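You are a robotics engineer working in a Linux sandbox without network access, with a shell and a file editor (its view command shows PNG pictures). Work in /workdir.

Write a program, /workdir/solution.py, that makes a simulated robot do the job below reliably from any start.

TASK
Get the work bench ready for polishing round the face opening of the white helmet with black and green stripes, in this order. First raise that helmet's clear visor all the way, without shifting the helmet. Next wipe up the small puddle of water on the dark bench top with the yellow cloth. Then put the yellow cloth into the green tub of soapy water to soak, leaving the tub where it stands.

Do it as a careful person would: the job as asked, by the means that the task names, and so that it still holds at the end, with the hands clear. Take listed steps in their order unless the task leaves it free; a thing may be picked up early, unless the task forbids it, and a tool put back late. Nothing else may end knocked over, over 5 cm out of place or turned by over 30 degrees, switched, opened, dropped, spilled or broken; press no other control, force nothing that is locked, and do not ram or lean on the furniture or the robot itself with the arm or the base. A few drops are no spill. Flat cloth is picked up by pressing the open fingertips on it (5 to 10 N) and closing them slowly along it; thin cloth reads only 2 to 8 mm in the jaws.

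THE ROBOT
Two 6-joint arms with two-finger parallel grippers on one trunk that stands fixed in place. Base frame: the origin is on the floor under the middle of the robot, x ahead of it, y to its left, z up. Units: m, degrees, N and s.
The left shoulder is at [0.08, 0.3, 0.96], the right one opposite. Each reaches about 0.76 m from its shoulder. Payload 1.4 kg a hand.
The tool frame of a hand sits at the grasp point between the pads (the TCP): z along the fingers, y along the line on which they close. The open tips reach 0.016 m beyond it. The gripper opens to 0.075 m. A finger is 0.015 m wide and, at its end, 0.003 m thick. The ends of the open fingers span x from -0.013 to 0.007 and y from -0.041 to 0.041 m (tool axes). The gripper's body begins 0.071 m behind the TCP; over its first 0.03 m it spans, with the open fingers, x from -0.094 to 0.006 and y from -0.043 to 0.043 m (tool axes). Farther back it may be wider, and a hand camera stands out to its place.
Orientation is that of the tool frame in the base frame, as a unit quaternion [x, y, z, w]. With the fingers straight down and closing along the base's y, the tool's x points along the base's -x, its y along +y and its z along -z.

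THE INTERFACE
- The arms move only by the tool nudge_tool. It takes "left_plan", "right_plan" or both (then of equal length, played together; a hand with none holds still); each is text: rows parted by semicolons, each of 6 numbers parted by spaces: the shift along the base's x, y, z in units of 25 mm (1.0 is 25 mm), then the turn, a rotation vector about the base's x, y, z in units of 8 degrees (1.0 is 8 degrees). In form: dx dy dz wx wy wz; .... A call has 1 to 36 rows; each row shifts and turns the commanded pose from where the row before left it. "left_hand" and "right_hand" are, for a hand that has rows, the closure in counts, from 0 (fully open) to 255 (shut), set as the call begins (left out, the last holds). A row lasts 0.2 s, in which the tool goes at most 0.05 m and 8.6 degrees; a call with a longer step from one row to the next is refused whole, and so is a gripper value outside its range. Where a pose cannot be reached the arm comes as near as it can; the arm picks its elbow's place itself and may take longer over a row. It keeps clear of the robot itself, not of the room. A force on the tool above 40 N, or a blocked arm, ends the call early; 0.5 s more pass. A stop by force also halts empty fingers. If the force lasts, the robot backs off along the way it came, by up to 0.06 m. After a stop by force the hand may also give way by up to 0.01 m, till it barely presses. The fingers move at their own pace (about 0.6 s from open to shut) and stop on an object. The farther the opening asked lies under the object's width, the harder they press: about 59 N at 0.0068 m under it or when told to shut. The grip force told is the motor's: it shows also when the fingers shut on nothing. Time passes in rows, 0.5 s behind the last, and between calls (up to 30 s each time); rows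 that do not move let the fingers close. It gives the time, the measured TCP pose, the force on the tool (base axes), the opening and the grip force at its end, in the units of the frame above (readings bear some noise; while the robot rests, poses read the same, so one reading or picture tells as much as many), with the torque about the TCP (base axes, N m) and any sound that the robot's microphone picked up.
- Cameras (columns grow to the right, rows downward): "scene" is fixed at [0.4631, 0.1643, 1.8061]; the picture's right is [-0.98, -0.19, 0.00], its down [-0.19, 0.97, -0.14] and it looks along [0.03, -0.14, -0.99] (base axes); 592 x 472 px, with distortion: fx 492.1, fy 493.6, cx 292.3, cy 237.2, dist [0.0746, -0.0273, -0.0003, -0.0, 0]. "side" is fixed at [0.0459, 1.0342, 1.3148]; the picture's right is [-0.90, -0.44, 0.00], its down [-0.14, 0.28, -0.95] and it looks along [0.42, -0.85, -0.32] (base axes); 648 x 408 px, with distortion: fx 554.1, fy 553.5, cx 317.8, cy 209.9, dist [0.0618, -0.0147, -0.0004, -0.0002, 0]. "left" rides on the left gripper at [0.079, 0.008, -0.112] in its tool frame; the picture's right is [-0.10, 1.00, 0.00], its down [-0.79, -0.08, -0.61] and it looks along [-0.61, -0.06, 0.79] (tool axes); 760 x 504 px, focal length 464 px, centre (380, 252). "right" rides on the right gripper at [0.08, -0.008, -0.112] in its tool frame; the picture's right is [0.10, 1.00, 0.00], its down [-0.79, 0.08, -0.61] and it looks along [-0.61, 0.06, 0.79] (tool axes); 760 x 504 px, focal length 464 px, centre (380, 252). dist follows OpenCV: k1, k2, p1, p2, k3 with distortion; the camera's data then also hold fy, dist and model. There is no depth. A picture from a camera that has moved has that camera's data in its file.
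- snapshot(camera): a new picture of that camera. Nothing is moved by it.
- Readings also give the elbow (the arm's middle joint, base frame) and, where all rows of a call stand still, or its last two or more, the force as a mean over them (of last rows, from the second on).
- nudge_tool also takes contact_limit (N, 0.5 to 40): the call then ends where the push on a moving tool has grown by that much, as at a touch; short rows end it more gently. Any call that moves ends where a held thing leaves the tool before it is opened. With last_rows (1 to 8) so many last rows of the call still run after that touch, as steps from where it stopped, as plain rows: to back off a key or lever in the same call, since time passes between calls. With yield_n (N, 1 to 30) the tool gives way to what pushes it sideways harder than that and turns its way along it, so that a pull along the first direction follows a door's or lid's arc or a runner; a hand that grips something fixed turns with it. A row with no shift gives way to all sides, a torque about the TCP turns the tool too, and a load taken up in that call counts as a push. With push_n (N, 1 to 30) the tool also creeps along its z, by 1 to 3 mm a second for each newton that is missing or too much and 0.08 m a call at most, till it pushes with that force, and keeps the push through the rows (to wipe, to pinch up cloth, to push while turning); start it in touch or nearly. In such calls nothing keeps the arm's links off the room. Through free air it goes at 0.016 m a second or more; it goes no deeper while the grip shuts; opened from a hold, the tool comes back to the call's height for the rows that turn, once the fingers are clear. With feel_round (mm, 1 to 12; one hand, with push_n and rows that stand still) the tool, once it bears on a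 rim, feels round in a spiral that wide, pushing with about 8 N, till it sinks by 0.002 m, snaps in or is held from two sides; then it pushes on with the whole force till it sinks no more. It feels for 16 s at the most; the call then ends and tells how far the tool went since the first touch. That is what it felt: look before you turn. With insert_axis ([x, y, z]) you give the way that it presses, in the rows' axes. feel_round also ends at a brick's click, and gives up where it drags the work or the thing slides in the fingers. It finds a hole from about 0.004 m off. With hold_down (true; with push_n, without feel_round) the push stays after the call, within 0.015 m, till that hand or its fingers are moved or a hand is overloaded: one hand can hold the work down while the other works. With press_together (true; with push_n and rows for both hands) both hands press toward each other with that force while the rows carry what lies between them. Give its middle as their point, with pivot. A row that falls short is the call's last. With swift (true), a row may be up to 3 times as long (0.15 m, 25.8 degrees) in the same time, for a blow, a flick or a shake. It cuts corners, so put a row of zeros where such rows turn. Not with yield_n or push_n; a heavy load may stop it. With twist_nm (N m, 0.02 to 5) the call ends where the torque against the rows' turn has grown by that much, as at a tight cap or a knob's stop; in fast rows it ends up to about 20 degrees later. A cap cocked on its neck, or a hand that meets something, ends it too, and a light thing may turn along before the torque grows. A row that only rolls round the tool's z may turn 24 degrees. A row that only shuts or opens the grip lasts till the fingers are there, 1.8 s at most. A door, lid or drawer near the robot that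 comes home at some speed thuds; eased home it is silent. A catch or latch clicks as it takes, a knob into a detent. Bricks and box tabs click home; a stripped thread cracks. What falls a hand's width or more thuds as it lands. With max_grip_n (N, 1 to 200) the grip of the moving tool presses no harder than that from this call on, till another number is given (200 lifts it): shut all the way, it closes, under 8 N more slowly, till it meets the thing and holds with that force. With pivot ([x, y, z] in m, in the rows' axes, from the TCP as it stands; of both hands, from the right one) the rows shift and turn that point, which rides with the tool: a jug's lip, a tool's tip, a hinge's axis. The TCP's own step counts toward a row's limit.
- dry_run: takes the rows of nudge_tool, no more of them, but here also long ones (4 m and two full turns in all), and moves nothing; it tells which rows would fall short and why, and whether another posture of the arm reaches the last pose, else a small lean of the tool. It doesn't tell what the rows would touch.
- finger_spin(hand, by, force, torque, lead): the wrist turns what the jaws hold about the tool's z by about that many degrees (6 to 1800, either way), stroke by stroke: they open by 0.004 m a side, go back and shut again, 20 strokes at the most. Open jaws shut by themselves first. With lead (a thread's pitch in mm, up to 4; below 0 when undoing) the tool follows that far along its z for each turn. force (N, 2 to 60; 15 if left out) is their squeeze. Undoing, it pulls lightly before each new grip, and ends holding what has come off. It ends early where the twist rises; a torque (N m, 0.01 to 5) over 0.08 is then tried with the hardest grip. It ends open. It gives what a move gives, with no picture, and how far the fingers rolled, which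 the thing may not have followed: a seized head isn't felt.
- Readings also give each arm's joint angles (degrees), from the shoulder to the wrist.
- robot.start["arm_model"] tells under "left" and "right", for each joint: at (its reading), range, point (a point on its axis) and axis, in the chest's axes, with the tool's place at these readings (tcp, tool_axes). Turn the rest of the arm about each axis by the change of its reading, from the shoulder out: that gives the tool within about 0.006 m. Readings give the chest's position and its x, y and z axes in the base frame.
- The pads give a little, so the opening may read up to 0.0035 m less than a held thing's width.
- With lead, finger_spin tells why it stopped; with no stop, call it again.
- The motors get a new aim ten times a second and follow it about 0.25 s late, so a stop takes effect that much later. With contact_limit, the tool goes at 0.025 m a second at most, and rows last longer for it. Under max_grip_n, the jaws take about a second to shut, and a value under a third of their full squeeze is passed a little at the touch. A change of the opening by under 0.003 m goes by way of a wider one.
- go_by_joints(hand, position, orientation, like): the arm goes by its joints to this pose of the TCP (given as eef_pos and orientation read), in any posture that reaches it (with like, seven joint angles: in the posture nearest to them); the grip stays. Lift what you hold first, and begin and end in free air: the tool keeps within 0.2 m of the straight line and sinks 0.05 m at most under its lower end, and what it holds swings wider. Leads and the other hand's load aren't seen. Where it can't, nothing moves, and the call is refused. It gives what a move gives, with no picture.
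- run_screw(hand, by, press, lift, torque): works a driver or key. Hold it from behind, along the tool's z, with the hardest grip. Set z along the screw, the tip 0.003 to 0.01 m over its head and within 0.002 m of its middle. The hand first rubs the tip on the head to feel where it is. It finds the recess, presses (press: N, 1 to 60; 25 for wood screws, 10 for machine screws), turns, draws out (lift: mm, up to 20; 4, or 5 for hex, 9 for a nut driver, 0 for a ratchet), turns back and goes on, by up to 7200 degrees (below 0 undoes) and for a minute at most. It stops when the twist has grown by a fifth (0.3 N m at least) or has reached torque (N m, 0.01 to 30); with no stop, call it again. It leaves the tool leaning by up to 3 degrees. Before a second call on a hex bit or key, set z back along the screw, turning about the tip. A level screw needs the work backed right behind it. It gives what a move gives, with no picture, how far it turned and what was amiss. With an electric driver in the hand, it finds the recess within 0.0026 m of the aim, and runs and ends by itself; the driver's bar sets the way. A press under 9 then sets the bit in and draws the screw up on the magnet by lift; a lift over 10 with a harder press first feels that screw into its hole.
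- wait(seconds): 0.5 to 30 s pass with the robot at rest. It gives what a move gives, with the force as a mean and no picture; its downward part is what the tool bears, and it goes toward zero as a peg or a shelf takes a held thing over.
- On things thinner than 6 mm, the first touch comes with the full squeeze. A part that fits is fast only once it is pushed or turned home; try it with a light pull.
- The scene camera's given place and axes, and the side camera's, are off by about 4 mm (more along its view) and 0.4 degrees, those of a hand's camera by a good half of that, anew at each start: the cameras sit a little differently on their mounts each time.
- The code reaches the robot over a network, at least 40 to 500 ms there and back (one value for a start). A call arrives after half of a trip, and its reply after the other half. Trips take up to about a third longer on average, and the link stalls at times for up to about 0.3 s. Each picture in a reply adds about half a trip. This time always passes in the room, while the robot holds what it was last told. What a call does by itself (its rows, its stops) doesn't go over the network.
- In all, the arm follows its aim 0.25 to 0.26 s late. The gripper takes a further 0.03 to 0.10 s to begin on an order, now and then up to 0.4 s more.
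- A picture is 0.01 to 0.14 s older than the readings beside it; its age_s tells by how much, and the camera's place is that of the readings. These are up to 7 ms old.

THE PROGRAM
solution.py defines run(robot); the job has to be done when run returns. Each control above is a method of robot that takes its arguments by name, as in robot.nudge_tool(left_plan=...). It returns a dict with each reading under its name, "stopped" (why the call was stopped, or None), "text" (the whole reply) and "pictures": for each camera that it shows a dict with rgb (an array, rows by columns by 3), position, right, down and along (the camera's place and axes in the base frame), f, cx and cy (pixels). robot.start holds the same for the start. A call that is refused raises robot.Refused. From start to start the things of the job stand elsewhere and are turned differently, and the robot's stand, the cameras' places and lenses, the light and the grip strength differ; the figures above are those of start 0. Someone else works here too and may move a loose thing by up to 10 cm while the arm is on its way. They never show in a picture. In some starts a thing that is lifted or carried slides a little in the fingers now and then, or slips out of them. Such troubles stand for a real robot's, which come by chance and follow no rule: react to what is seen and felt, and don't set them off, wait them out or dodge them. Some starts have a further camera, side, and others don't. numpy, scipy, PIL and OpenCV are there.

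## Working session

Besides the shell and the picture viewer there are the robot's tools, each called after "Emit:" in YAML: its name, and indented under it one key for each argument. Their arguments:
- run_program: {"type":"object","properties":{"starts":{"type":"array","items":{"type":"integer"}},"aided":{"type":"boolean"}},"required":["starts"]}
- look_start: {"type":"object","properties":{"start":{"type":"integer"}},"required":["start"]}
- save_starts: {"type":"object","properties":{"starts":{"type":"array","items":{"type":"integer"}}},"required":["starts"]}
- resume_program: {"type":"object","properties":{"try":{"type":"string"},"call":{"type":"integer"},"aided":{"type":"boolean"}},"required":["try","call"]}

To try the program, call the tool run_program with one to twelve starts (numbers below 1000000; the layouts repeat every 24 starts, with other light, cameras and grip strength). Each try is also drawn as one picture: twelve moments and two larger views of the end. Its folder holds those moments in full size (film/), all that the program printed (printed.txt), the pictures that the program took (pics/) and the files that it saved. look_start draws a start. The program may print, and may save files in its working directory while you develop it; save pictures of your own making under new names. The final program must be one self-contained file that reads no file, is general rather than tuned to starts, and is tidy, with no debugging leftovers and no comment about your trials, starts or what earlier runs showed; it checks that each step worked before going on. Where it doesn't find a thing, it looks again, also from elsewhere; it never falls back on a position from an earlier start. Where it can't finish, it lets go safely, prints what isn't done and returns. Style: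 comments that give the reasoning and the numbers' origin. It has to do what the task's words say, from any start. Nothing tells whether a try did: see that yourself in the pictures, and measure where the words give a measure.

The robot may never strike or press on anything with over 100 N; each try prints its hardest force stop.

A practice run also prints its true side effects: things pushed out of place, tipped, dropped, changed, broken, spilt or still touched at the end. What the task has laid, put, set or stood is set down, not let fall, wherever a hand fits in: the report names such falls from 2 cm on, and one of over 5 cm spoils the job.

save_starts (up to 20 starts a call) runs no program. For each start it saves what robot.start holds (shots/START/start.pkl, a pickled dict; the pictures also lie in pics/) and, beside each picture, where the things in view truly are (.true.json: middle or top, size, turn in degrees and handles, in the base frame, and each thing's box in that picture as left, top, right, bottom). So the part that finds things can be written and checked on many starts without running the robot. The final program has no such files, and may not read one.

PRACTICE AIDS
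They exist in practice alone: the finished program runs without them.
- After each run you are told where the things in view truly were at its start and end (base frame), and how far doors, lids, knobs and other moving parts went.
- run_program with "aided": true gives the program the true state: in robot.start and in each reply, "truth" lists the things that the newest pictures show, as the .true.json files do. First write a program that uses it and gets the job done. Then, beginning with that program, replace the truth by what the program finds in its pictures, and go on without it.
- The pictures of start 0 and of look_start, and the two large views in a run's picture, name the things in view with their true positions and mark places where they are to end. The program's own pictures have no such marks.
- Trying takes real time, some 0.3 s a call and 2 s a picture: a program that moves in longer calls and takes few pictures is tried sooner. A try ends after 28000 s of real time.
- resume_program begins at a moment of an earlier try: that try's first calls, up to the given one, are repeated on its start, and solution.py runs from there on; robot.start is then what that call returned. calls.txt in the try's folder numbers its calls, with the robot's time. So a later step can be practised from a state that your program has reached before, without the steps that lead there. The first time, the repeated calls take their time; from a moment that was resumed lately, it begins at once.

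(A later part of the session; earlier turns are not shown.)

View /workdir/dev/scene_0.png

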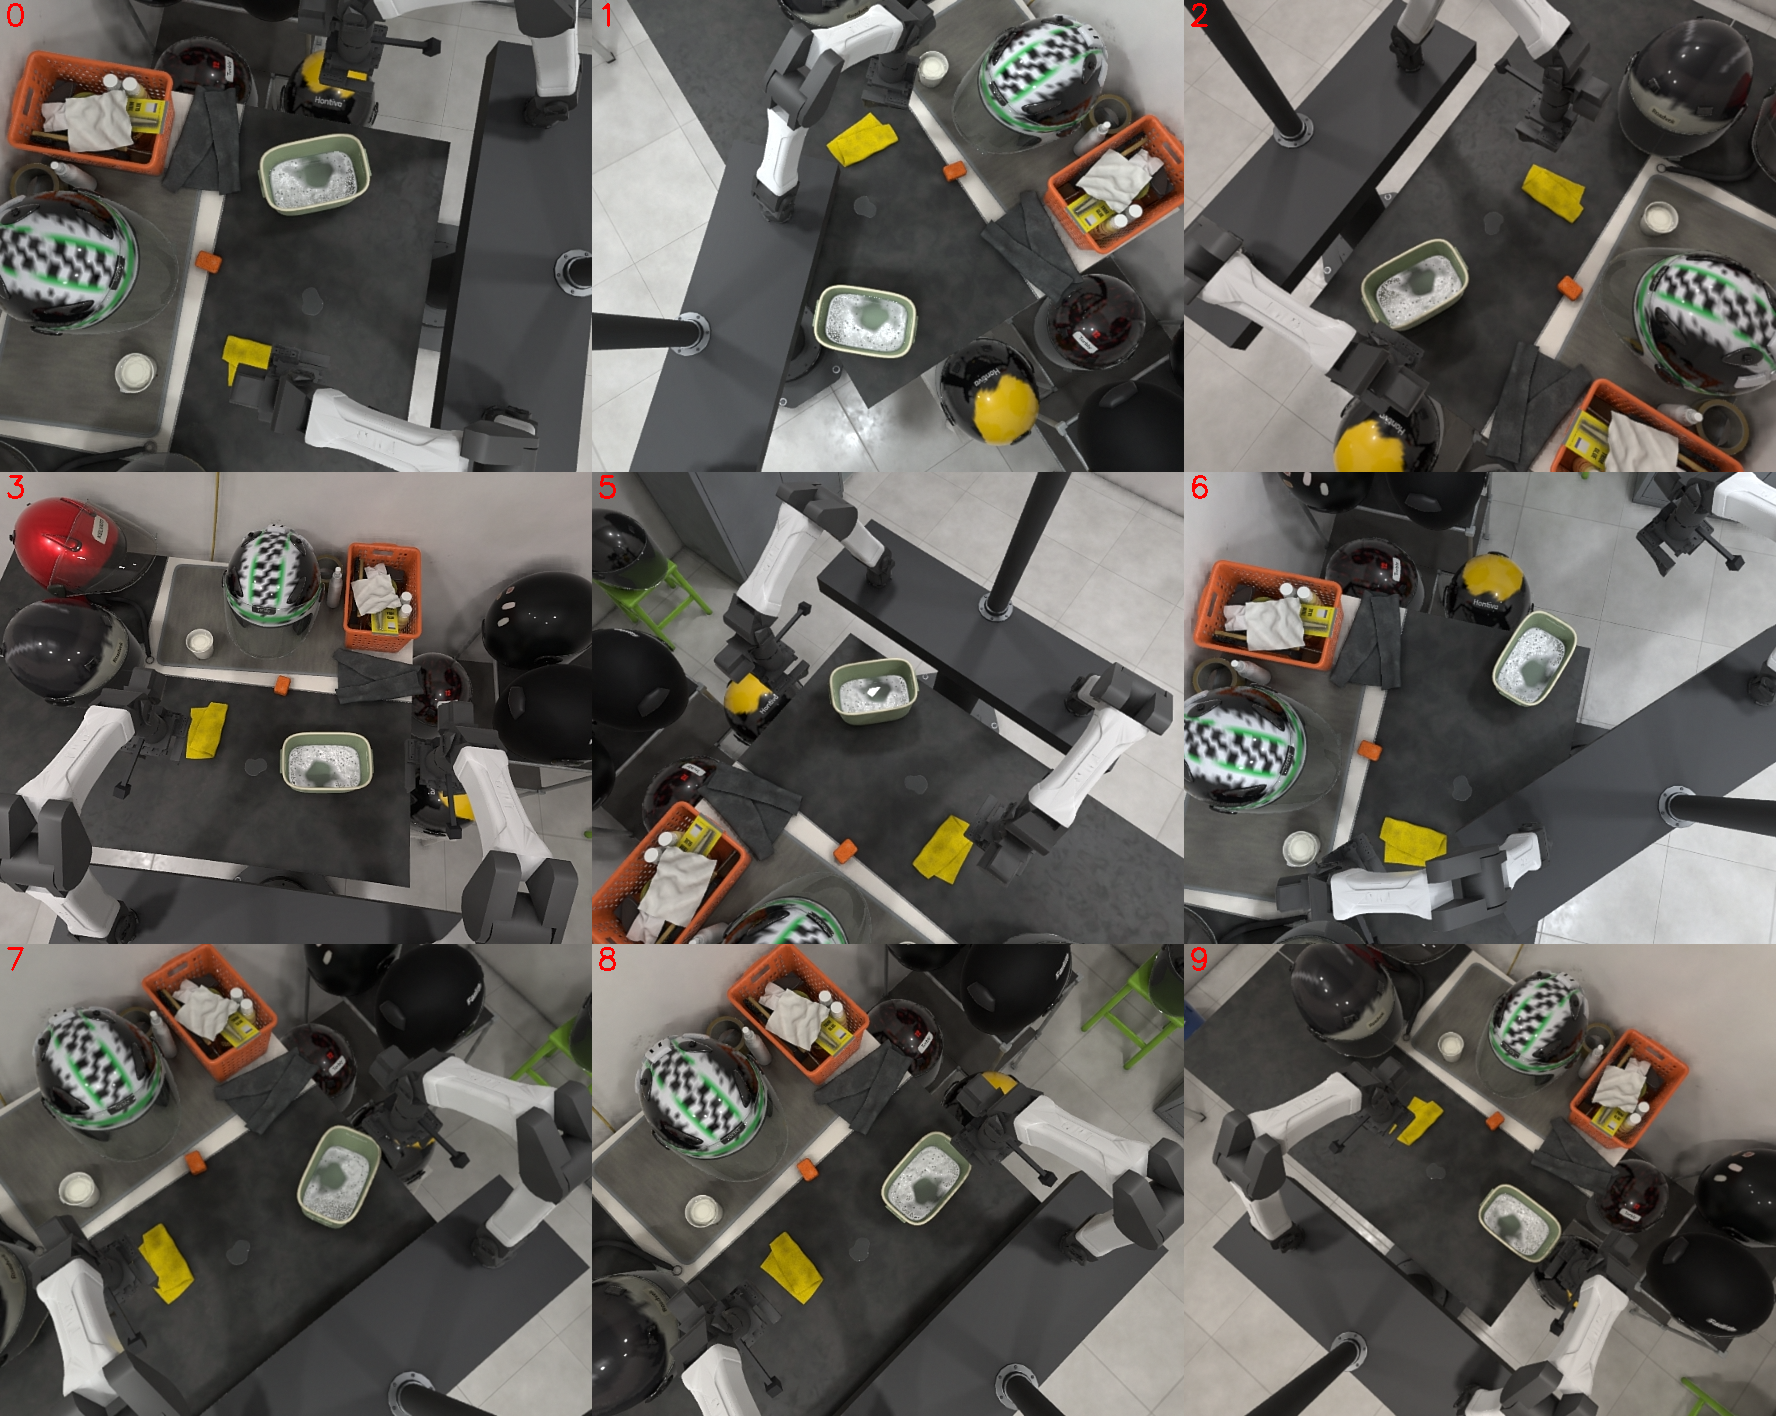

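View /workdir/dev/side_0.png

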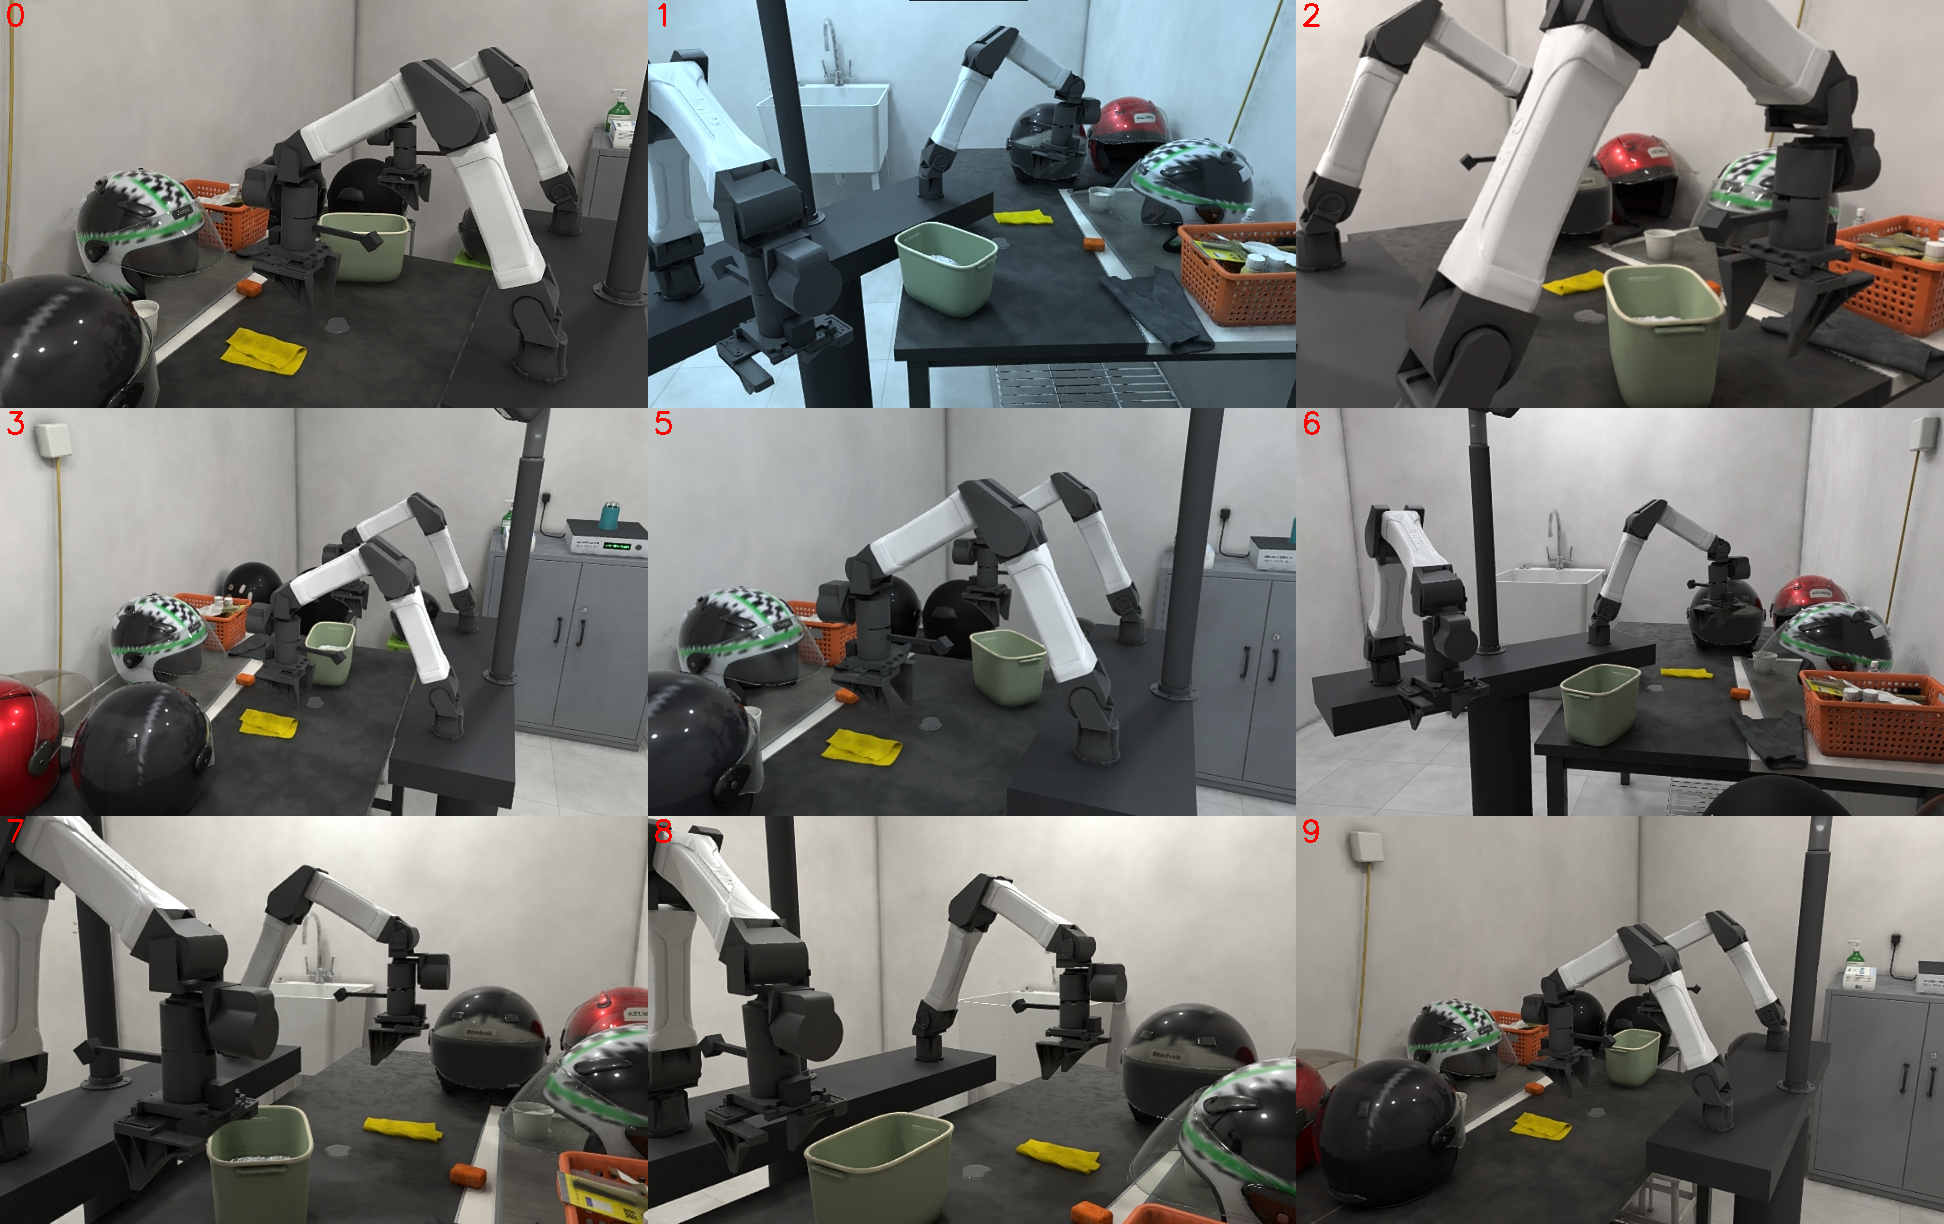

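View /workdir/dev/scene_1.png

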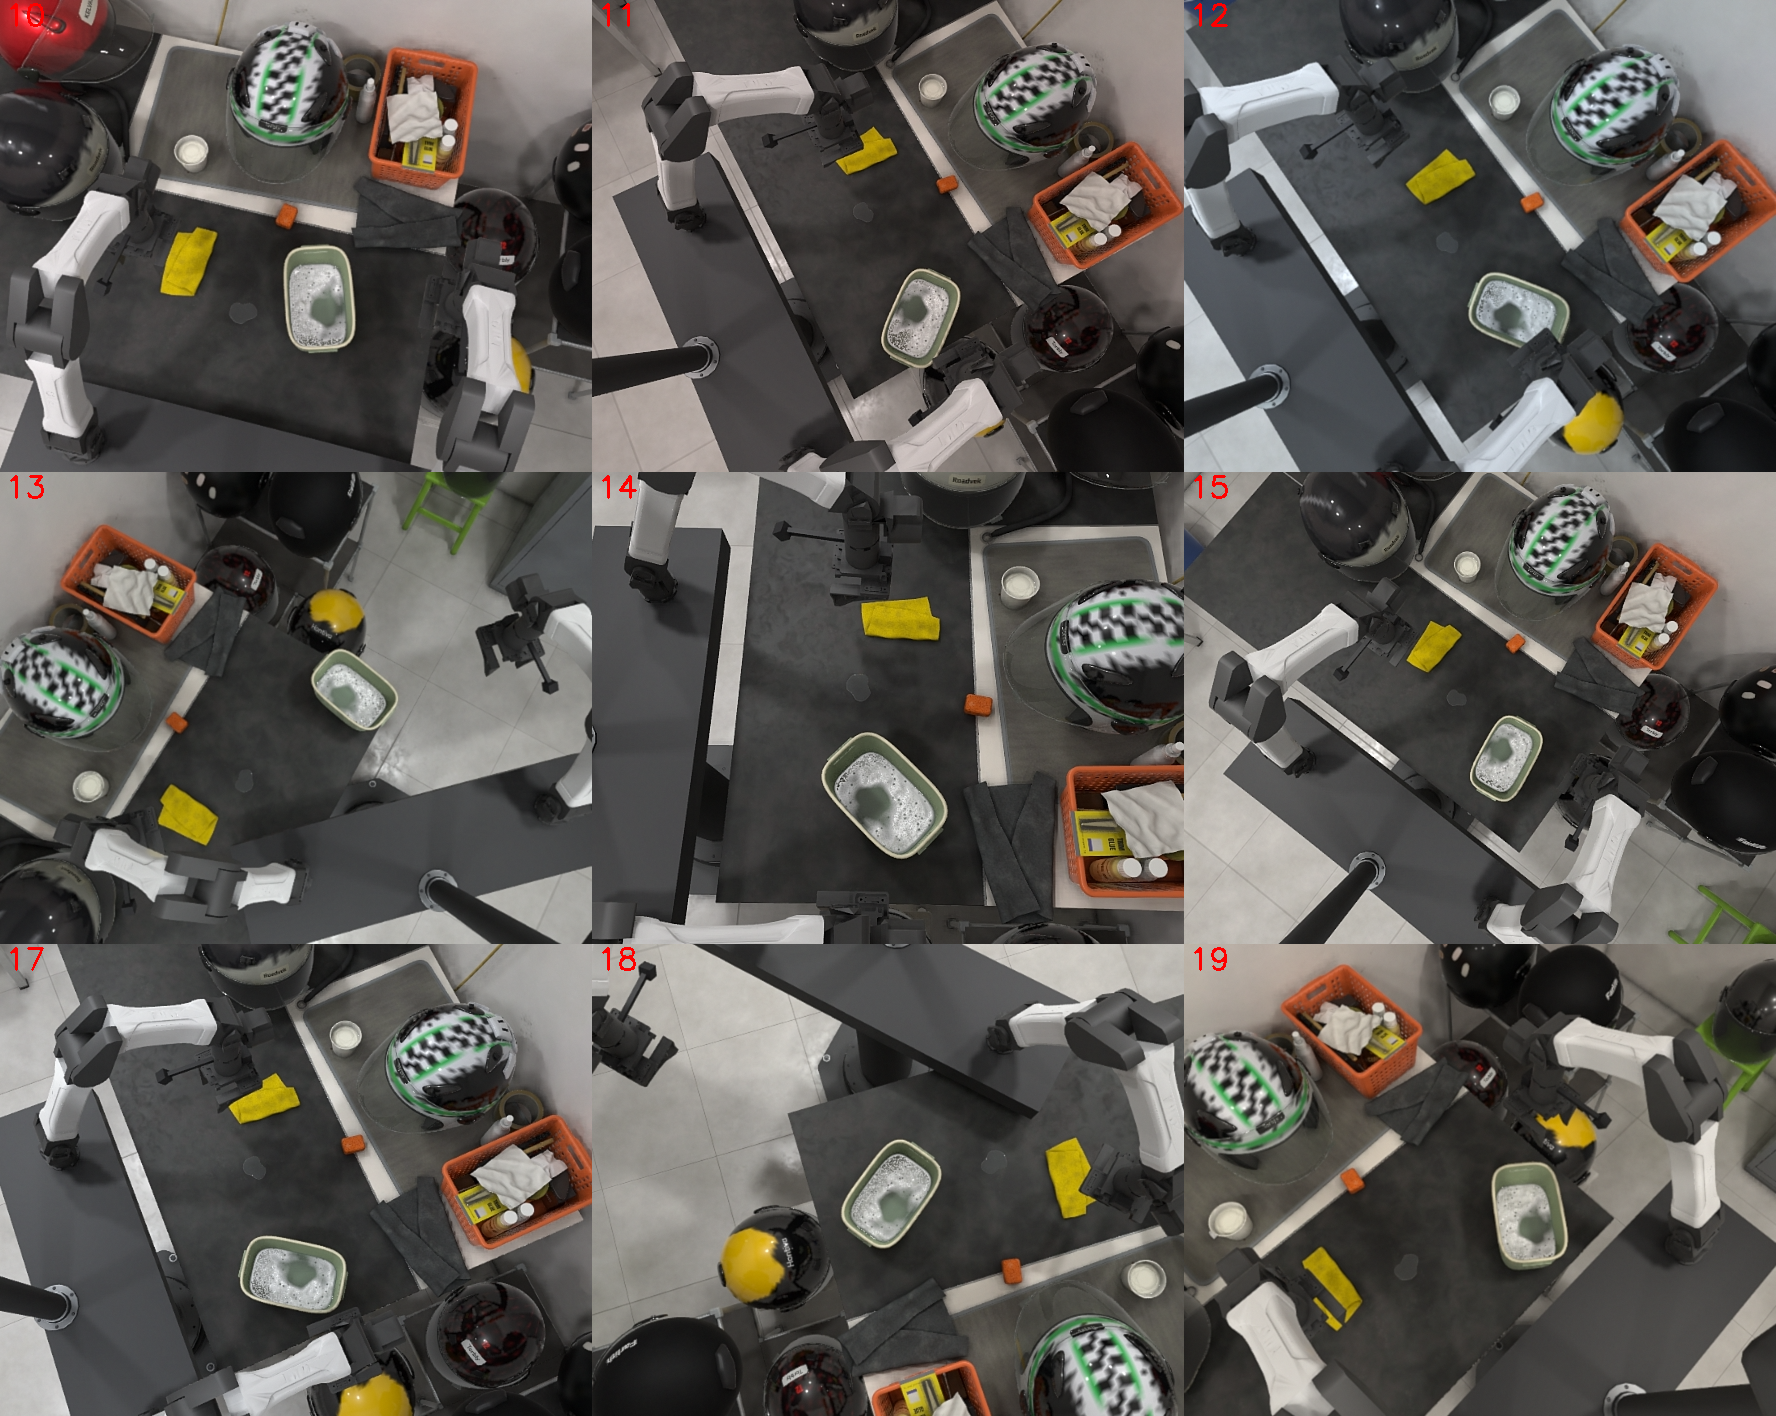

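View /workdir/dev/side_1.png

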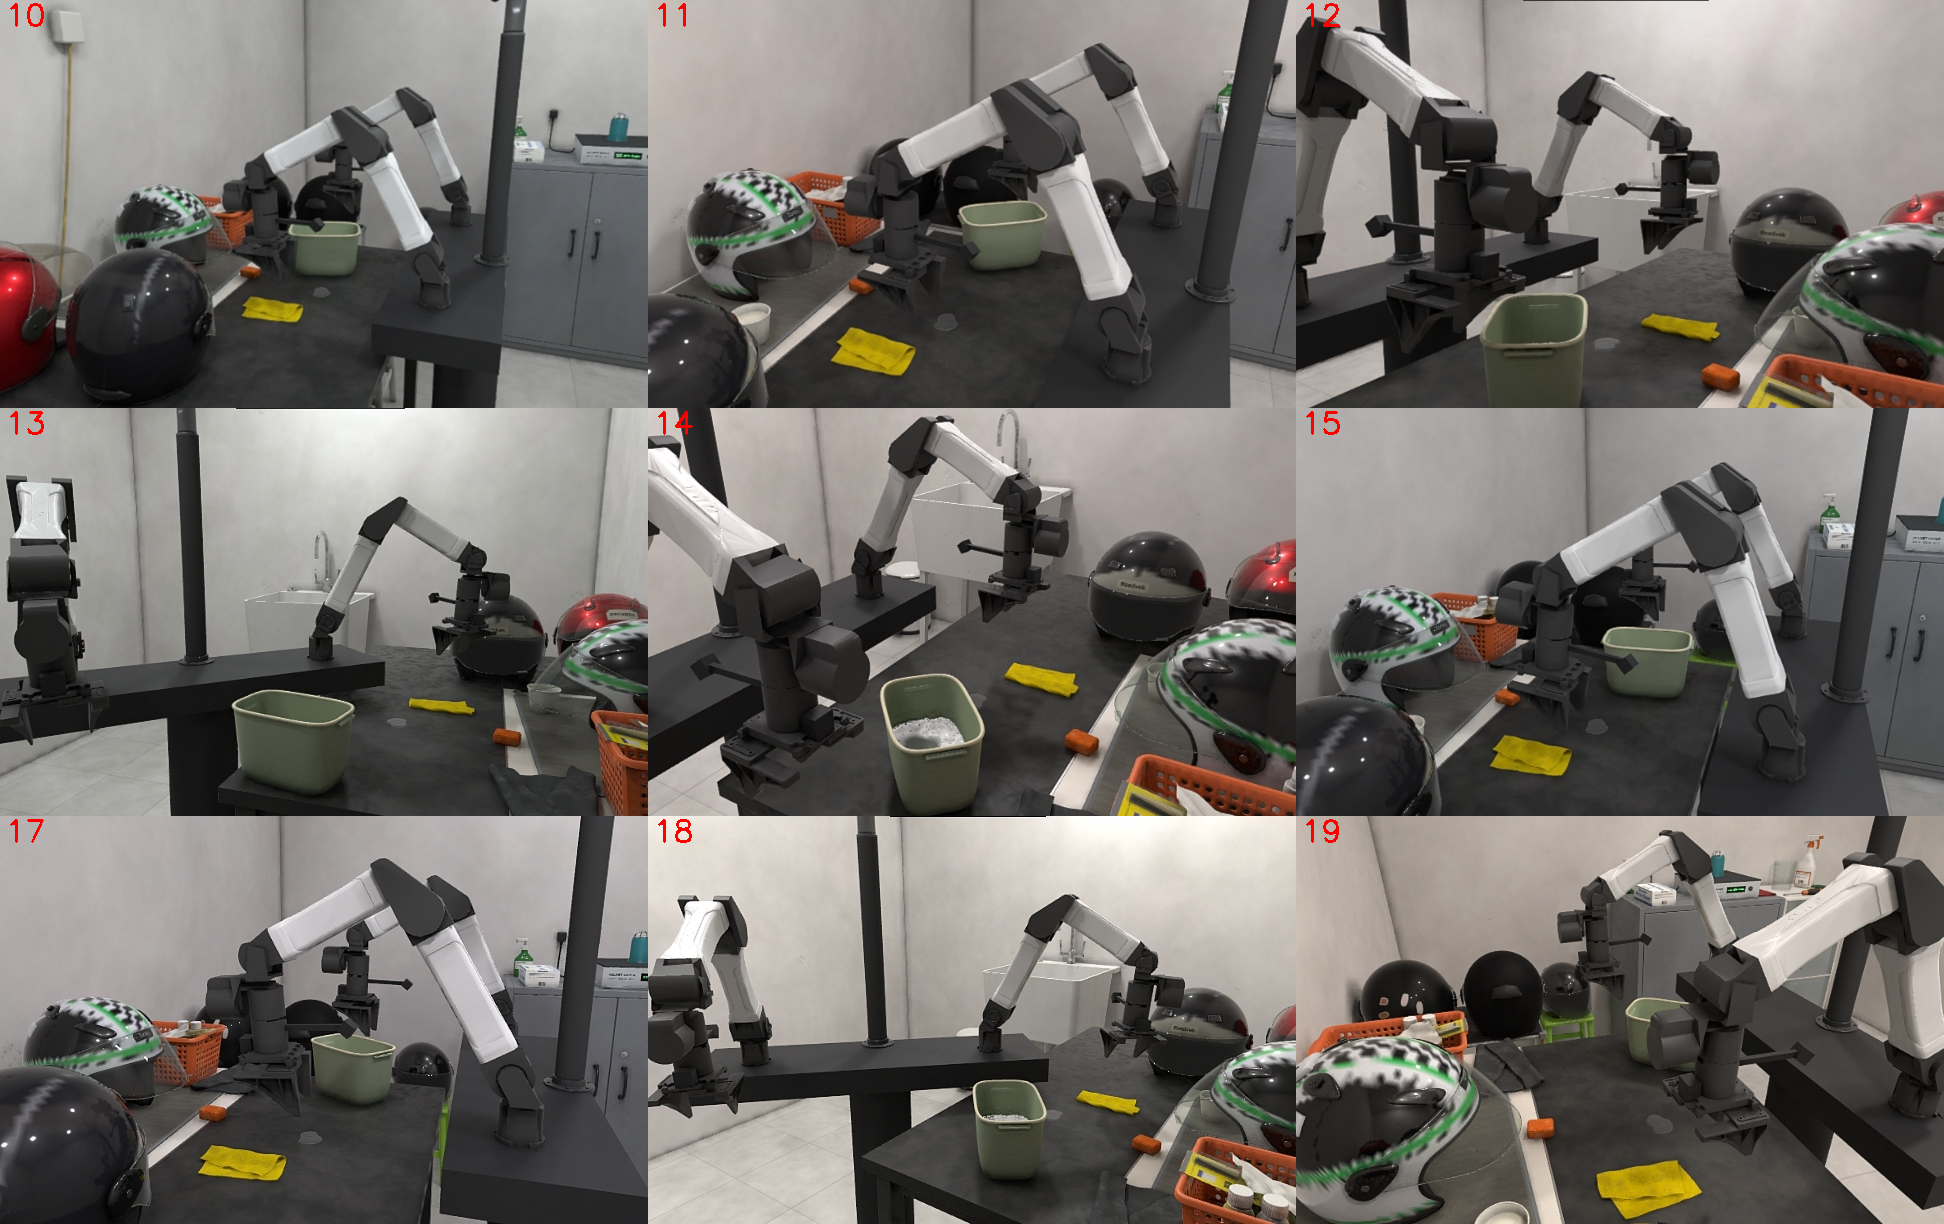

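```bash
cd /workdir; python3 - <<'E'
import cv2,numpy as np,json
def crop(s,cam,c,r=90):
    im=cv2.imread(f'shots/{s}/pics/000_{cam}.png'); j=json.load(open(f'shots/{s}/pics/000_{cam}.json'))
    d=np.array(c)-j['position']; z=d@j['along']; u=j['cx']+j['f']*(d@j['right'])/z; v=j['cy']+j['f']*(d@j['down'])/z
    k=600/(2*0.22*j['f']/z)
    M=np.array([[k,0,300-k*u],[0,k,300-k*v]])
    o=cv2.warpAffine(im,M,(600,600),flags=cv2.INTER_CUBIC)
    return (255*(o/255.)**0.7).astype(np.uint8)
a=[crop(0,'side',[.85,.16,.87]),crop(3,'side',[.85,.11,.87]),crop(5,'side',[.85,.11,.87])]
b=[crop(1,'side',[.53,.68,.87]),crop(1,'scene',[.53,.68,.87]),crop(3,'scene',[.85,.11,.87])]
cv2.imwrite('dev/z.png',np.vstack([np.hstack(a),np.hstack(b)]))
E
python3 - <<'E'
import json,glob
T={}
for f in glob.glob('/workdir/shots/3/pics/*.true.json'):
    for t in json.load(open(f))['things']: T[t['name']]=t
for n,t in T.items(): t.pop('box',0); print(t)
E
```

```text
{'name': 'white helmet visor', 'centre': [0.794, 0.115, 0.887], 'handles': [[0.718, 0.049, 0.838]], 'moves': 'turns', 'axis': [0.04, 1.0, 0.0], 'pivot': [0.902, 0.11, 0.876], 'now': 19.8, 'shut_open': [0.0, 75.0]}
{'name': 'yellow polishing cloth', 'centre': [0.513, 0.243, 0.753], 'corners': [[0.588, 0.2, 0.755], [0.568, 0.299, 0.755], [0.431, 0.283, 0.753], [0.442, 0.21, 0.757]], 'top_z': 0.765}
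{'name': 'green tub', 'centre': [0.439, -0.077, 0.814], 'size': [0.129, 0.215, 0.128], 'yaw': -173.0, 'tilt': 0, 'foot_top_z': [0.75, 0.878]}
{'name': 'grey helmet visor', 'centre': [0.638, 0.493, 0.86], 'handles': [[0.708, 0.447, 0.808]], 'moves': 'turns', 'axis': [-1.0, 0.0, 0.0], 'pivot': [0.638, 0.578, 0.874], 'now': -0.0, 'shut_open': [0.0, 75.0]}
{'name': 'grey buffing cloth', 'centre': [0.717, -0.204, 0.759], 'corners': [[0.766, -0.322, 0.762], [0.794, -0.086, 0.767], [0.629, -0.104, 0.763], [0.686, -0.329, 0.759]], 'top_z': 0.774}
{'name': 'chin strap ring', 'centre': [0.701, 0.445, 0.755], 'size': [0.029, 0.03, 0.012], 'yaw': -90.0, 'tilt': 0, 'foot_top_z': [0.749, 0.762]}
{'name': 'paper cup', 'centre': [0.747, 0.299, 0.781], 'size': [0.072, 0.07, 0.056], 'yaw': -68.0, 'tilt': 1, 'foot_top_z': [0.752, 0.809]}
{'name': 'orange applicator sponge', 'centre': [0.662, 0.058, 0.762], 'corners': [[0.687, 0.07, 0.765], [0.643, 0.078, 0.765], [0.637, 0.046, 0.765], [0.681, 0.038, 0.765]], 'top_z': 0.774}
{'name': 'grey helmet', 'centre': [0.638, 0.579, 0.879], 'size': [0.256, 0.283, 0.259], 'yaw': 0.0, 'tilt': 0, 'foot_top_z': [0.75, 1.009]}
{'name': 'grey helmet right vent slider', 'centre': [0.584, 0.681, 0.957], 'handles': [[0.583, 0.682, 0.957]], 'moves': 'slides', 'axis': [0.3, -0.52, 0.8], 'now': -0.0, 'shut_open': [0.0, 0.009]}
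{'name': 'black and yellow helmet', 'centre': [0.478, -0.459, 0.483], 'size': [0.256, 0.283, 0.259], 'yaw': 180.0, 'tilt': 0, 'foot_top_z': [0.354, 0.613]}
{'name': 'yellow glue pack', 'centre': [0.831, -0.192, 0.881], 'size': [0.068, 0.105, 0.013], 'yaw': -88.0, 'tilt': 11, 'foot_top_z': [0.864, 0.898]}
{'name': 'black and yellow helmet visor', 'centre': [0.478, -0.365, 0.453], 'handles': [[0.408, -0.322, 0.381]], 'moves': 'turns', 'axis': [1.0, 0.0, 0.0], 'pivot': [0.478, -0.458, 0.478], 'now': -0.0, 'shut_open': [0.0, 75.0]}
```

View /workdir/dev/z.png

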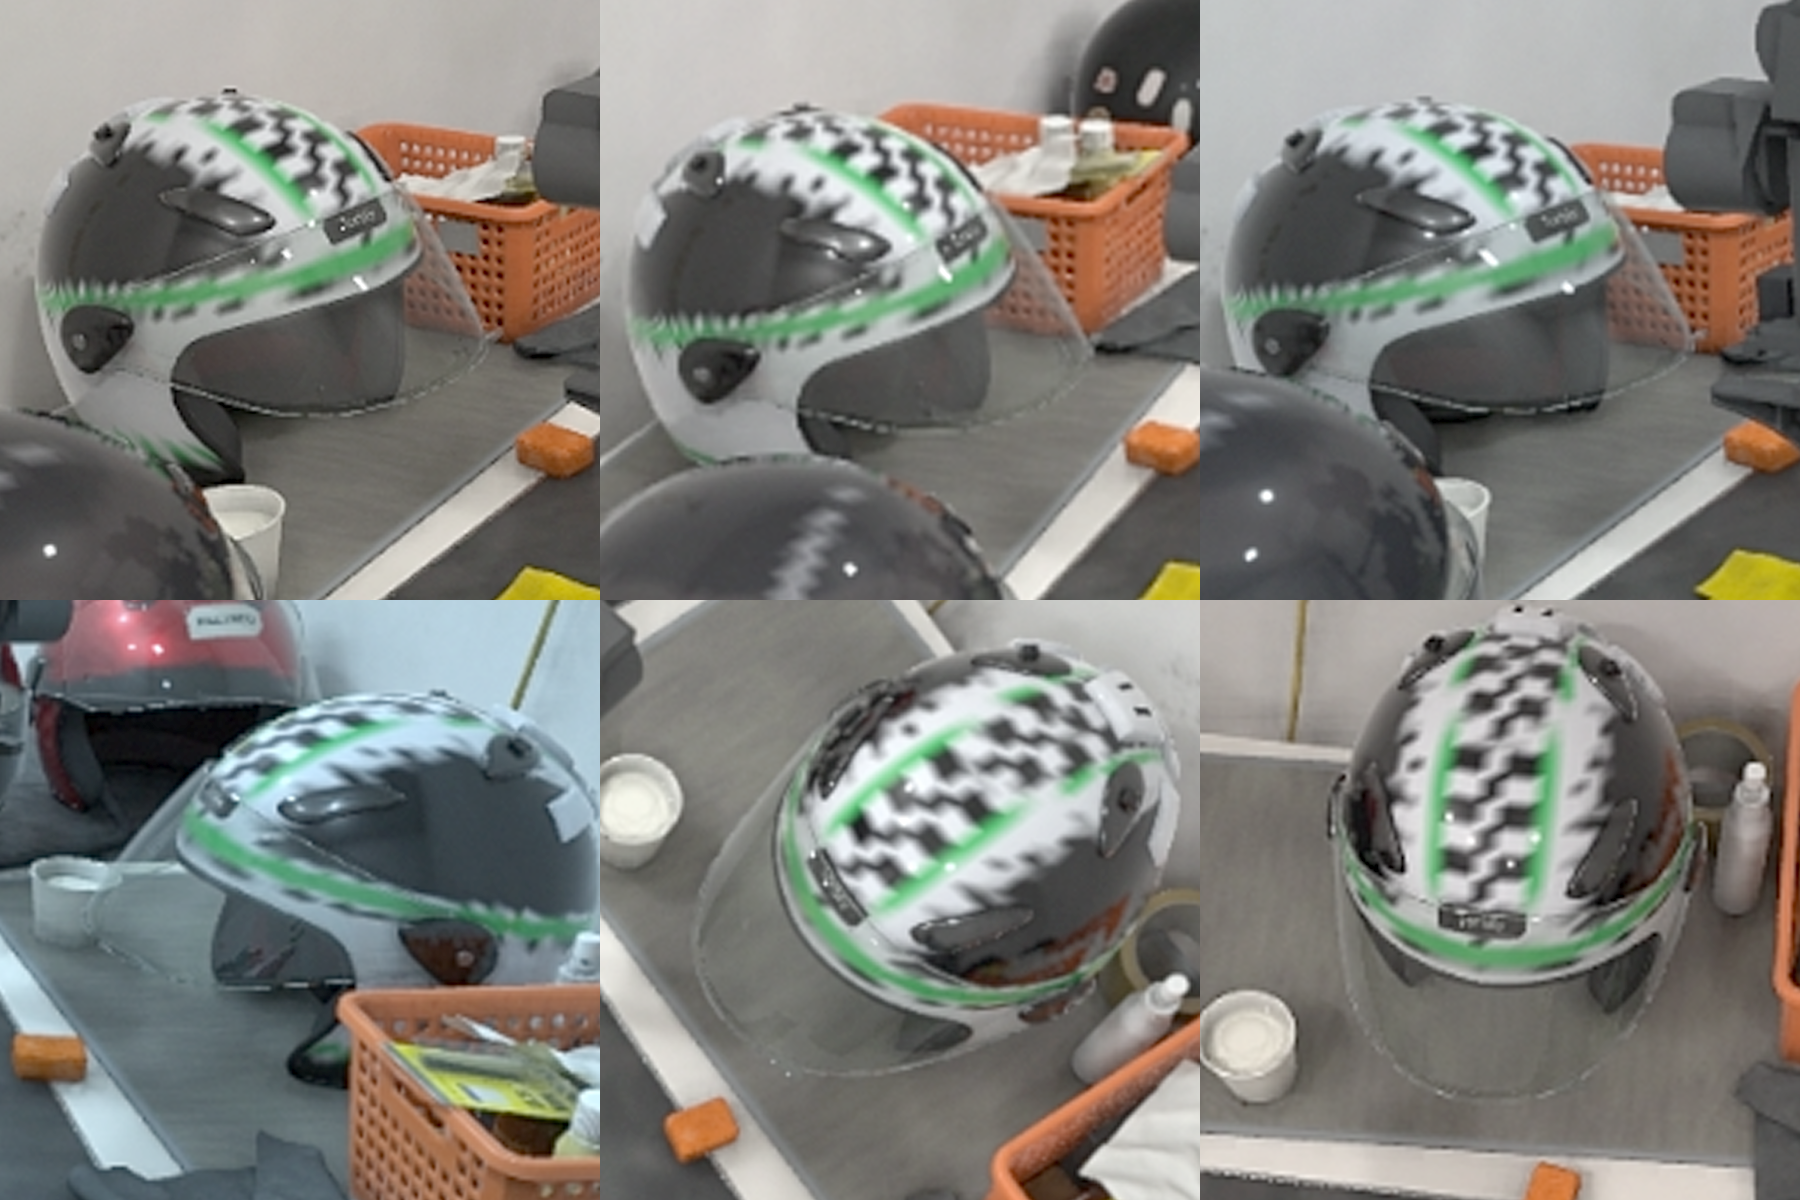

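```bash
cd /workdir; cat > dev/kin.py <<'E'
import numpy as np, pickle
from scipy.spatial.transform import Rotation as Rot
from scipy.optimize import least_squares
def rodr(a,t):
    K=np.array([[0,-a[2],a[1]],[a[2],0,-a[0]],[-a[1],a[0],0]])
    return np.eye(3)+np.sin(t)*K+(1-np.cos(t))*K@K
class Kin:
    def __init__(s,start,hand):
        m=start['arm_model'][hand]; k=[i for i,a in enumerate(m['axis']) if np.any(a)]
        s.k=k; s.at=np.array(m['at'])[k]; s.lim=np.array(m['range'])[k]
        s.pt=np.array(m['point'])[k]+start['chest position']; s.ax=np.array(m['axis'])[k]; s.ax/=np.linalg.norm(s.ax,axis=1)[:,None]
        s.p0=np.array(m['tcp'])+start['chest position']; s.R0=Rot.from_matrix(np.array(m['tool_axes']).T).as_matrix()
    def fk(s,q,full=False):
        R=np.eye(3);t=np.zeros(3);P=[];A=[]
        for p,a,d in zip(s.pt,s.ax,np.radians(q-s.at)):
            P.append(R@p+t);A.append(R@a)
            r=rodr(a,d); t=t+R@(p-r@p); R=R@r
        if full: return R@s.p0+t,R@s.R0,np.array(P),np.array(A)
        return R@s.p0+t,R@s.R0
    def ik(s,p,R,q=None):
        q=s.at.copy() if q is None else q.copy()
        for i in range(60):
            pp,RR,P,A=s.fk(q,True)
            e=np.r_[p-pp,0.2*Rot.from_matrix(R@RR.T).as_rotvec()]
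            if np.linalg.norm(e)<2e-4: break
            J=np.vstack([np.cross(A,pp-P).T,0.2*A.T])
            d=np.degrees(np.linalg.solve(J.T@J+1e-4*np.eye(6),J.T@e)); d*=min(1,25/np.abs(d).max())
            q=np.clip(q+d,s.lim[:,0],s.lim[:,1])
        return q,np.linalg.norm(e)
def tool(yaw,tilt,roll):
    # yaw: heading, tilt: 0 = straight down, 90 = level outward ; roll about z
    return (Rot.from_euler('z',yaw,degrees=True)*Rot.from_euler('y',180-tilt,degrees=True)*Rot.from_euler('z',roll,degrees=True)).as_matrix()
E
cat > dev/t1.py <<'E'
import sys; sys.path.insert(0,'dev')
from kin import *
np.set_printoptions(precision=3,suppress=True,linewidth=150)
for s,piv,hy in [(0,[.902,.16,.876],-2.3),(12,[.902,.06,.876],-2.3),(8,[.852,.06,.876],-2.3),(1,[.56,.715,.876],42.7),(13,[.631,.715,.876],42.7)]:
    d=pickle.load(open(f'shots/{s}/start.pkl','rb')); K=Kin(d,'left')
    print('start',s)
    f=np.array([np.cos(np.radians(hy)),np.sin(np.radians(hy)),0])
    for el in (-16,45):
      p=piv+0.2*(-f*np.cos(np.radians(el))+np.array([0,0,np.sin(np.radians(el))]))
      for tilt in (90,80,70,60):
        for roll in (90,-90):
          az=np.degrees(np.arctan2(p[1]-.3,p[0]-.06))
          q,e=K.ik(p,tool(az,tilt,roll))
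          print(el,tilt,roll,round(az),q.round(0),round(e,4),K.fk(q,True)[2][3])
E
python3 dev/t1.py
```

```text
start 0
-16 90 90 -12 [ 17.  76.  82. -68.  95. -90.] 0.0 [0.467 0.179 0.821]
-16 90 -90 -12 [  6.  76.  82. -68.  85.  90.] 0.0 [0.482 0.252 0.821]
-16 80 90 -12 [ 17.  69.  85. -54.  95. -89.] 0.0 [0.471 0.178 0.863]
-16 80 -90 -12 [  6.  69.  85. -54.  85.  89.] 0.0001 [0.486 0.252 0.863]
-16 70 90 -12 [ 16.  64.  84. -37.  95. -88.] 0.0001 [0.481 0.175 0.903]
-16 70 -90 -12 [  7.  64.  84. -37.  85.  88.] 0.0 [0.496 0.25  0.903]
-16 60 90 -12 [ 16.  61.  78. -19.  94. -88.] 0.0 [0.499 0.171 0.941]
-16 60 -90 -12 [  7.  61.  78. -19.  86.  88.] 0.0 [0.514 0.247 0.941]
45 90 90 -11 [ 15.  56.  69. -35.  95. -90.] 0.0 [0.518 0.173 1.017]
45 90 -90 -11 [  6.  56.  69. -35.  85.  90.] 0.0001 [0.532 0.248 1.017]
45 80 90 -11 [ 15.  54.  63. -17.  95. -89.] 0.0 [0.521 0.173 1.059]
45 80 -90 -11 [  6.  54.  63. -17.  85.  89.] 0.0 [0.536 0.248 1.059]
45 70 90 -11 [ 15.  55.  51.   4.  94. -88.] 0.0001 [0.532 0.17  1.1  ]
45 70 -90 -11 [ 6. 55. 51.  4. 86. 88.] 0.0002 [0.546 0.246 1.099]
45 60 90 -11 [ 15.  70.  14.  36.  94. -88.] 0.0015 [0.548 0.167 1.136]
45 60 -90 -11 [ 6. 70. 14. 36. 86. 88.] 0.0014 [0.562 0.243 1.136]
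start 12
-16 90 90 -20 [ 24.  80.  71. -61.  95. -90.] 0.0 [0.471 0.113 0.821]
-16 90 -90 -20 [ 15.  80.  71. -61.  85.  90.] 0.0 [0.497 0.184 0.821]
-16 80 90 -20 [ 24.  73.  74. -47.  95. -89.] 0.0 [0.474 0.112 0.863]
-16 80 -90 -20 [ 15.  73.  74. -47.  85.  89.] 0.0001 [0.5   0.183 0.863]
-16 70 90 -20 [ 24.  69.  73. -31.  94. -88.] 0.0001 [0.484 0.108 0.903]
-16 70 -90 -20 [ 15.  69.  73. -31.  86.  88.] 0.0 [0.51  0.18  0.903]
-16 60 90 -20 [ 24.  67.  66. -13.  94. -88.] 0.0 [0.501 0.101 0.941]
-16 60 -90 -20 [ 15.  67.  66. -13.  86.  88.] 0.0 [0.527 0.174 0.941]
45 90 90 -18 [ 23.  63.  55. -28.  94. -90.] 0.0001 [0.521 0.105 1.017]
45 90 -90 -18 [ 14.  63.  55. -28.  86.  90.] 0.0002 [0.545 0.178 1.017]
45 80 90 -18 [ 23.  62.  48.  -9.  94. -89.] 0.0 [0.524 0.104 1.059]
45 80 -90 -18 [14. 62. 48. -9. 86. 89.] 0.0 [0.549 0.177 1.059]
45 70 90 -18 [ 23.  69.  25.  16.  94. -89.] 0.0001 [0.534 0.101 1.1  ]
45 70 -90 -18 [14. 69. 25. 16. 86. 89.] 0.0001 [0.559 0.174 1.1  ]
45 60 90 -18 [ 23.  65.  27.  27.  93. -88.] 0.0255 [0.526 0.105 1.125]
45 60 -90 -18 [14. 65. 27. 27. 87. 88.] 0.0255 [0.55  0.175 1.125]
start 8
-16 90 90 -21 [ 26.  73.  89. -72.  95. -90.] 0.0 [0.423 0.12  0.821]
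-16 90 -90 -21 [ 16.  73.  89. -72.  85.  90.] 0.0 [0.449 0.189 0.821]
-16 80 90 -21 [ 26.  66.  92. -58.  95. -89.] 0.0 [0.426 0.118 0.863]
-16 80 -90 -21 [ 16.  66.  92. -58.  85.  89.] 0.0002 [0.453 0.188 0.863]
-16 70 90 -21 [ 26.  61.  91. -41.  95. -88.] 0.0 [0.436 0.114 0.903]
-16 70 -90 -21 [ 16.  61.  91. -41.  85.  88.] 0.0 [0.463 0.184 0.903]
-16 60 90 -21 [ 26.  58.  86. -23.  94. -87.] 0.0 [0.452 0.107 0.941]
-16 60 -90 -21 [ 16.  58.  86. -23.  86.  87.] 0.0 [0.48  0.179 0.941]
45 90 90 -20 [ 25.  51.  78. -39.  95. -90.] 0.0 [0.472 0.111 1.017]
45 90 -90 -20 [ 15.  51.  78. -39.  85.  90.] 0.0001 [0.498 0.183 1.017]
45 80 90 -20 [ 25.  48.  73. -22.  95. -89.] 0.0 [0.475 0.11  1.059]
45 80 -90 -20 [ 15.  48.  73. -22.  85.  89.] 0.0 [0.501 0.181 1.059]
45 70 90 -20 [ 24.  49.  63.  -2.  94. -88.] 0.0001 [0.485 0.106 1.1  ]
45 70 -90 -20 [15. 49. 63. -2. 86. 88.] 0.0001 [0.511 0.178 1.1  ]
45 60 90 -20 [ 24.  54.  44.  21.  94. -88.] 0.0001 [0.502 0.099 1.138]
45 60 -90 -20 [15. 54. 44. 21. 86. 88.] 0.0001 [0.528 0.173 1.138]
start 1
-16 90 90 38 [-30.  64. 145. -88.  99. -90.] 0.1658 [0.225 0.394 0.834]
-16 90 -90 38 [-47.  64. 145. -88.  81.  90.] 0.1658 [0.189 0.439 0.834]
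-16 80 90 38 [-30.  54. 142. -88.  98. -89.] 0.0432 [0.253 0.411 0.864]
-16 80 -90 38 [-47.  54. 142. -88.  82.  89.] 0.0432 [0.212 0.462 0.864]
-16 70 90 38 [-30.  43. 143. -76.  98. -87.] 0.0001 [0.264 0.418 0.903]
-16 70 -90 38 [-47.  43. 143. -76.  82.  87.] 0.0 [0.221 0.471 0.903]
-16 60 90 38 [-30.  34. 140. -54.  97. -86.] 0.0 [0.278 0.428 0.941]
-16 60 -90 38 [-46.  34. 140. -54.  83.  86.] 0.0001 [0.235 0.483 0.941]
45 90 90 39 [-32.  19. 134. -63.  97. -90.] 0.0 [0.291 0.442 1.017]
45 90 -90 39 [-46.  19. 134. -63.  83.  90.] 0.0001 [0.248 0.495 1.017]
45 80 90 39 [-32.  13. 130. -43.  97. -89.] 0.0 [0.294 0.444 1.059]
45 80 -90 39 [-46.  13. 130. -43.  83.  89.] 0.0 [0.251 0.498 1.059]
45 70 90 39 [-32.  10. 123. -22.  97. -88.] 0.0 [0.303 0.45  1.1  ]
45 70 -90 39 [-46.  10. 123. -22.  83.  88.] 0.0 [0.259 0.505 1.1  ]
45 60 90 39 [-32.  10. 113.  -3.  96. -87.] 0.0 [0.317 0.461 1.138]
45 60 -90 39 [-46.  10. 113.  -3.  84.  87.] 0.0 [0.272 0.517 1.138]
start 13
-16 90 90 34 [-26.  64. 126. -88.  97. -90.] 0.0672 [0.304 0.421 0.822]
-16 90 -90 34 [-41.  64. 126. -88.  83.  90.] 0.0672 [0.267 0.478 0.822]
-16 80 90 34 [-26.  55. 128. -83.  97. -89.] 0.0 [0.312 0.425 0.863]
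-16 80 -90 34 [-41.  55. 128. -83.  83.  89.] 0.0 [0.274 0.483 0.863]
-16 70 90 34 [-27.  46. 129. -65.  97. -88.] 0.0 [0.322 0.431 0.903]
-16 70 -90 34 [-41.  46. 129. -65.  83.  88.] 0.0 [0.282 0.49  0.903]
-16 60 90 34 [-27.  40. 125. -45.  96. -87.] 0.0 [0.337 0.44  0.941]
-16 60 -90 34 [-40.  40. 125. -45.  84.  87.] 0.0 [0.296 0.5   0.941]
45 90 90 34 [-28.  28. 119. -58.  96. -90.] 0.0 [0.349 0.454 1.017]
45 90 -90 34 [-41.  28. 119. -58.  84.  90.] 0.0001 [0.309 0.513 1.017]
45 80 90 34 [-28.  23. 115. -38.  96. -89.] 0.0 [0.352 0.456 1.059]
45 80 -90 34 [-41.  23. 115. -38.  84.  89.] 0.0 [0.312 0.516 1.059]
45 70 90 34 [-28.  21. 108. -19.  96. -88.] 0.0 [0.362 0.462 1.1  ]
45 70 -90 34 [-41.  21. 108. -19.  84.  88.] 0.0 [0.32  0.522 1.1  ]
45 60 90 34 [-28.  22.  98.   1.  95. -87.] 0.0001 [0.377 0.471 1.138]
45 60 -90 34 [-40.  22.  98.   1.  85.  87.] 0.0 [0.334 0.533 1.138]
```

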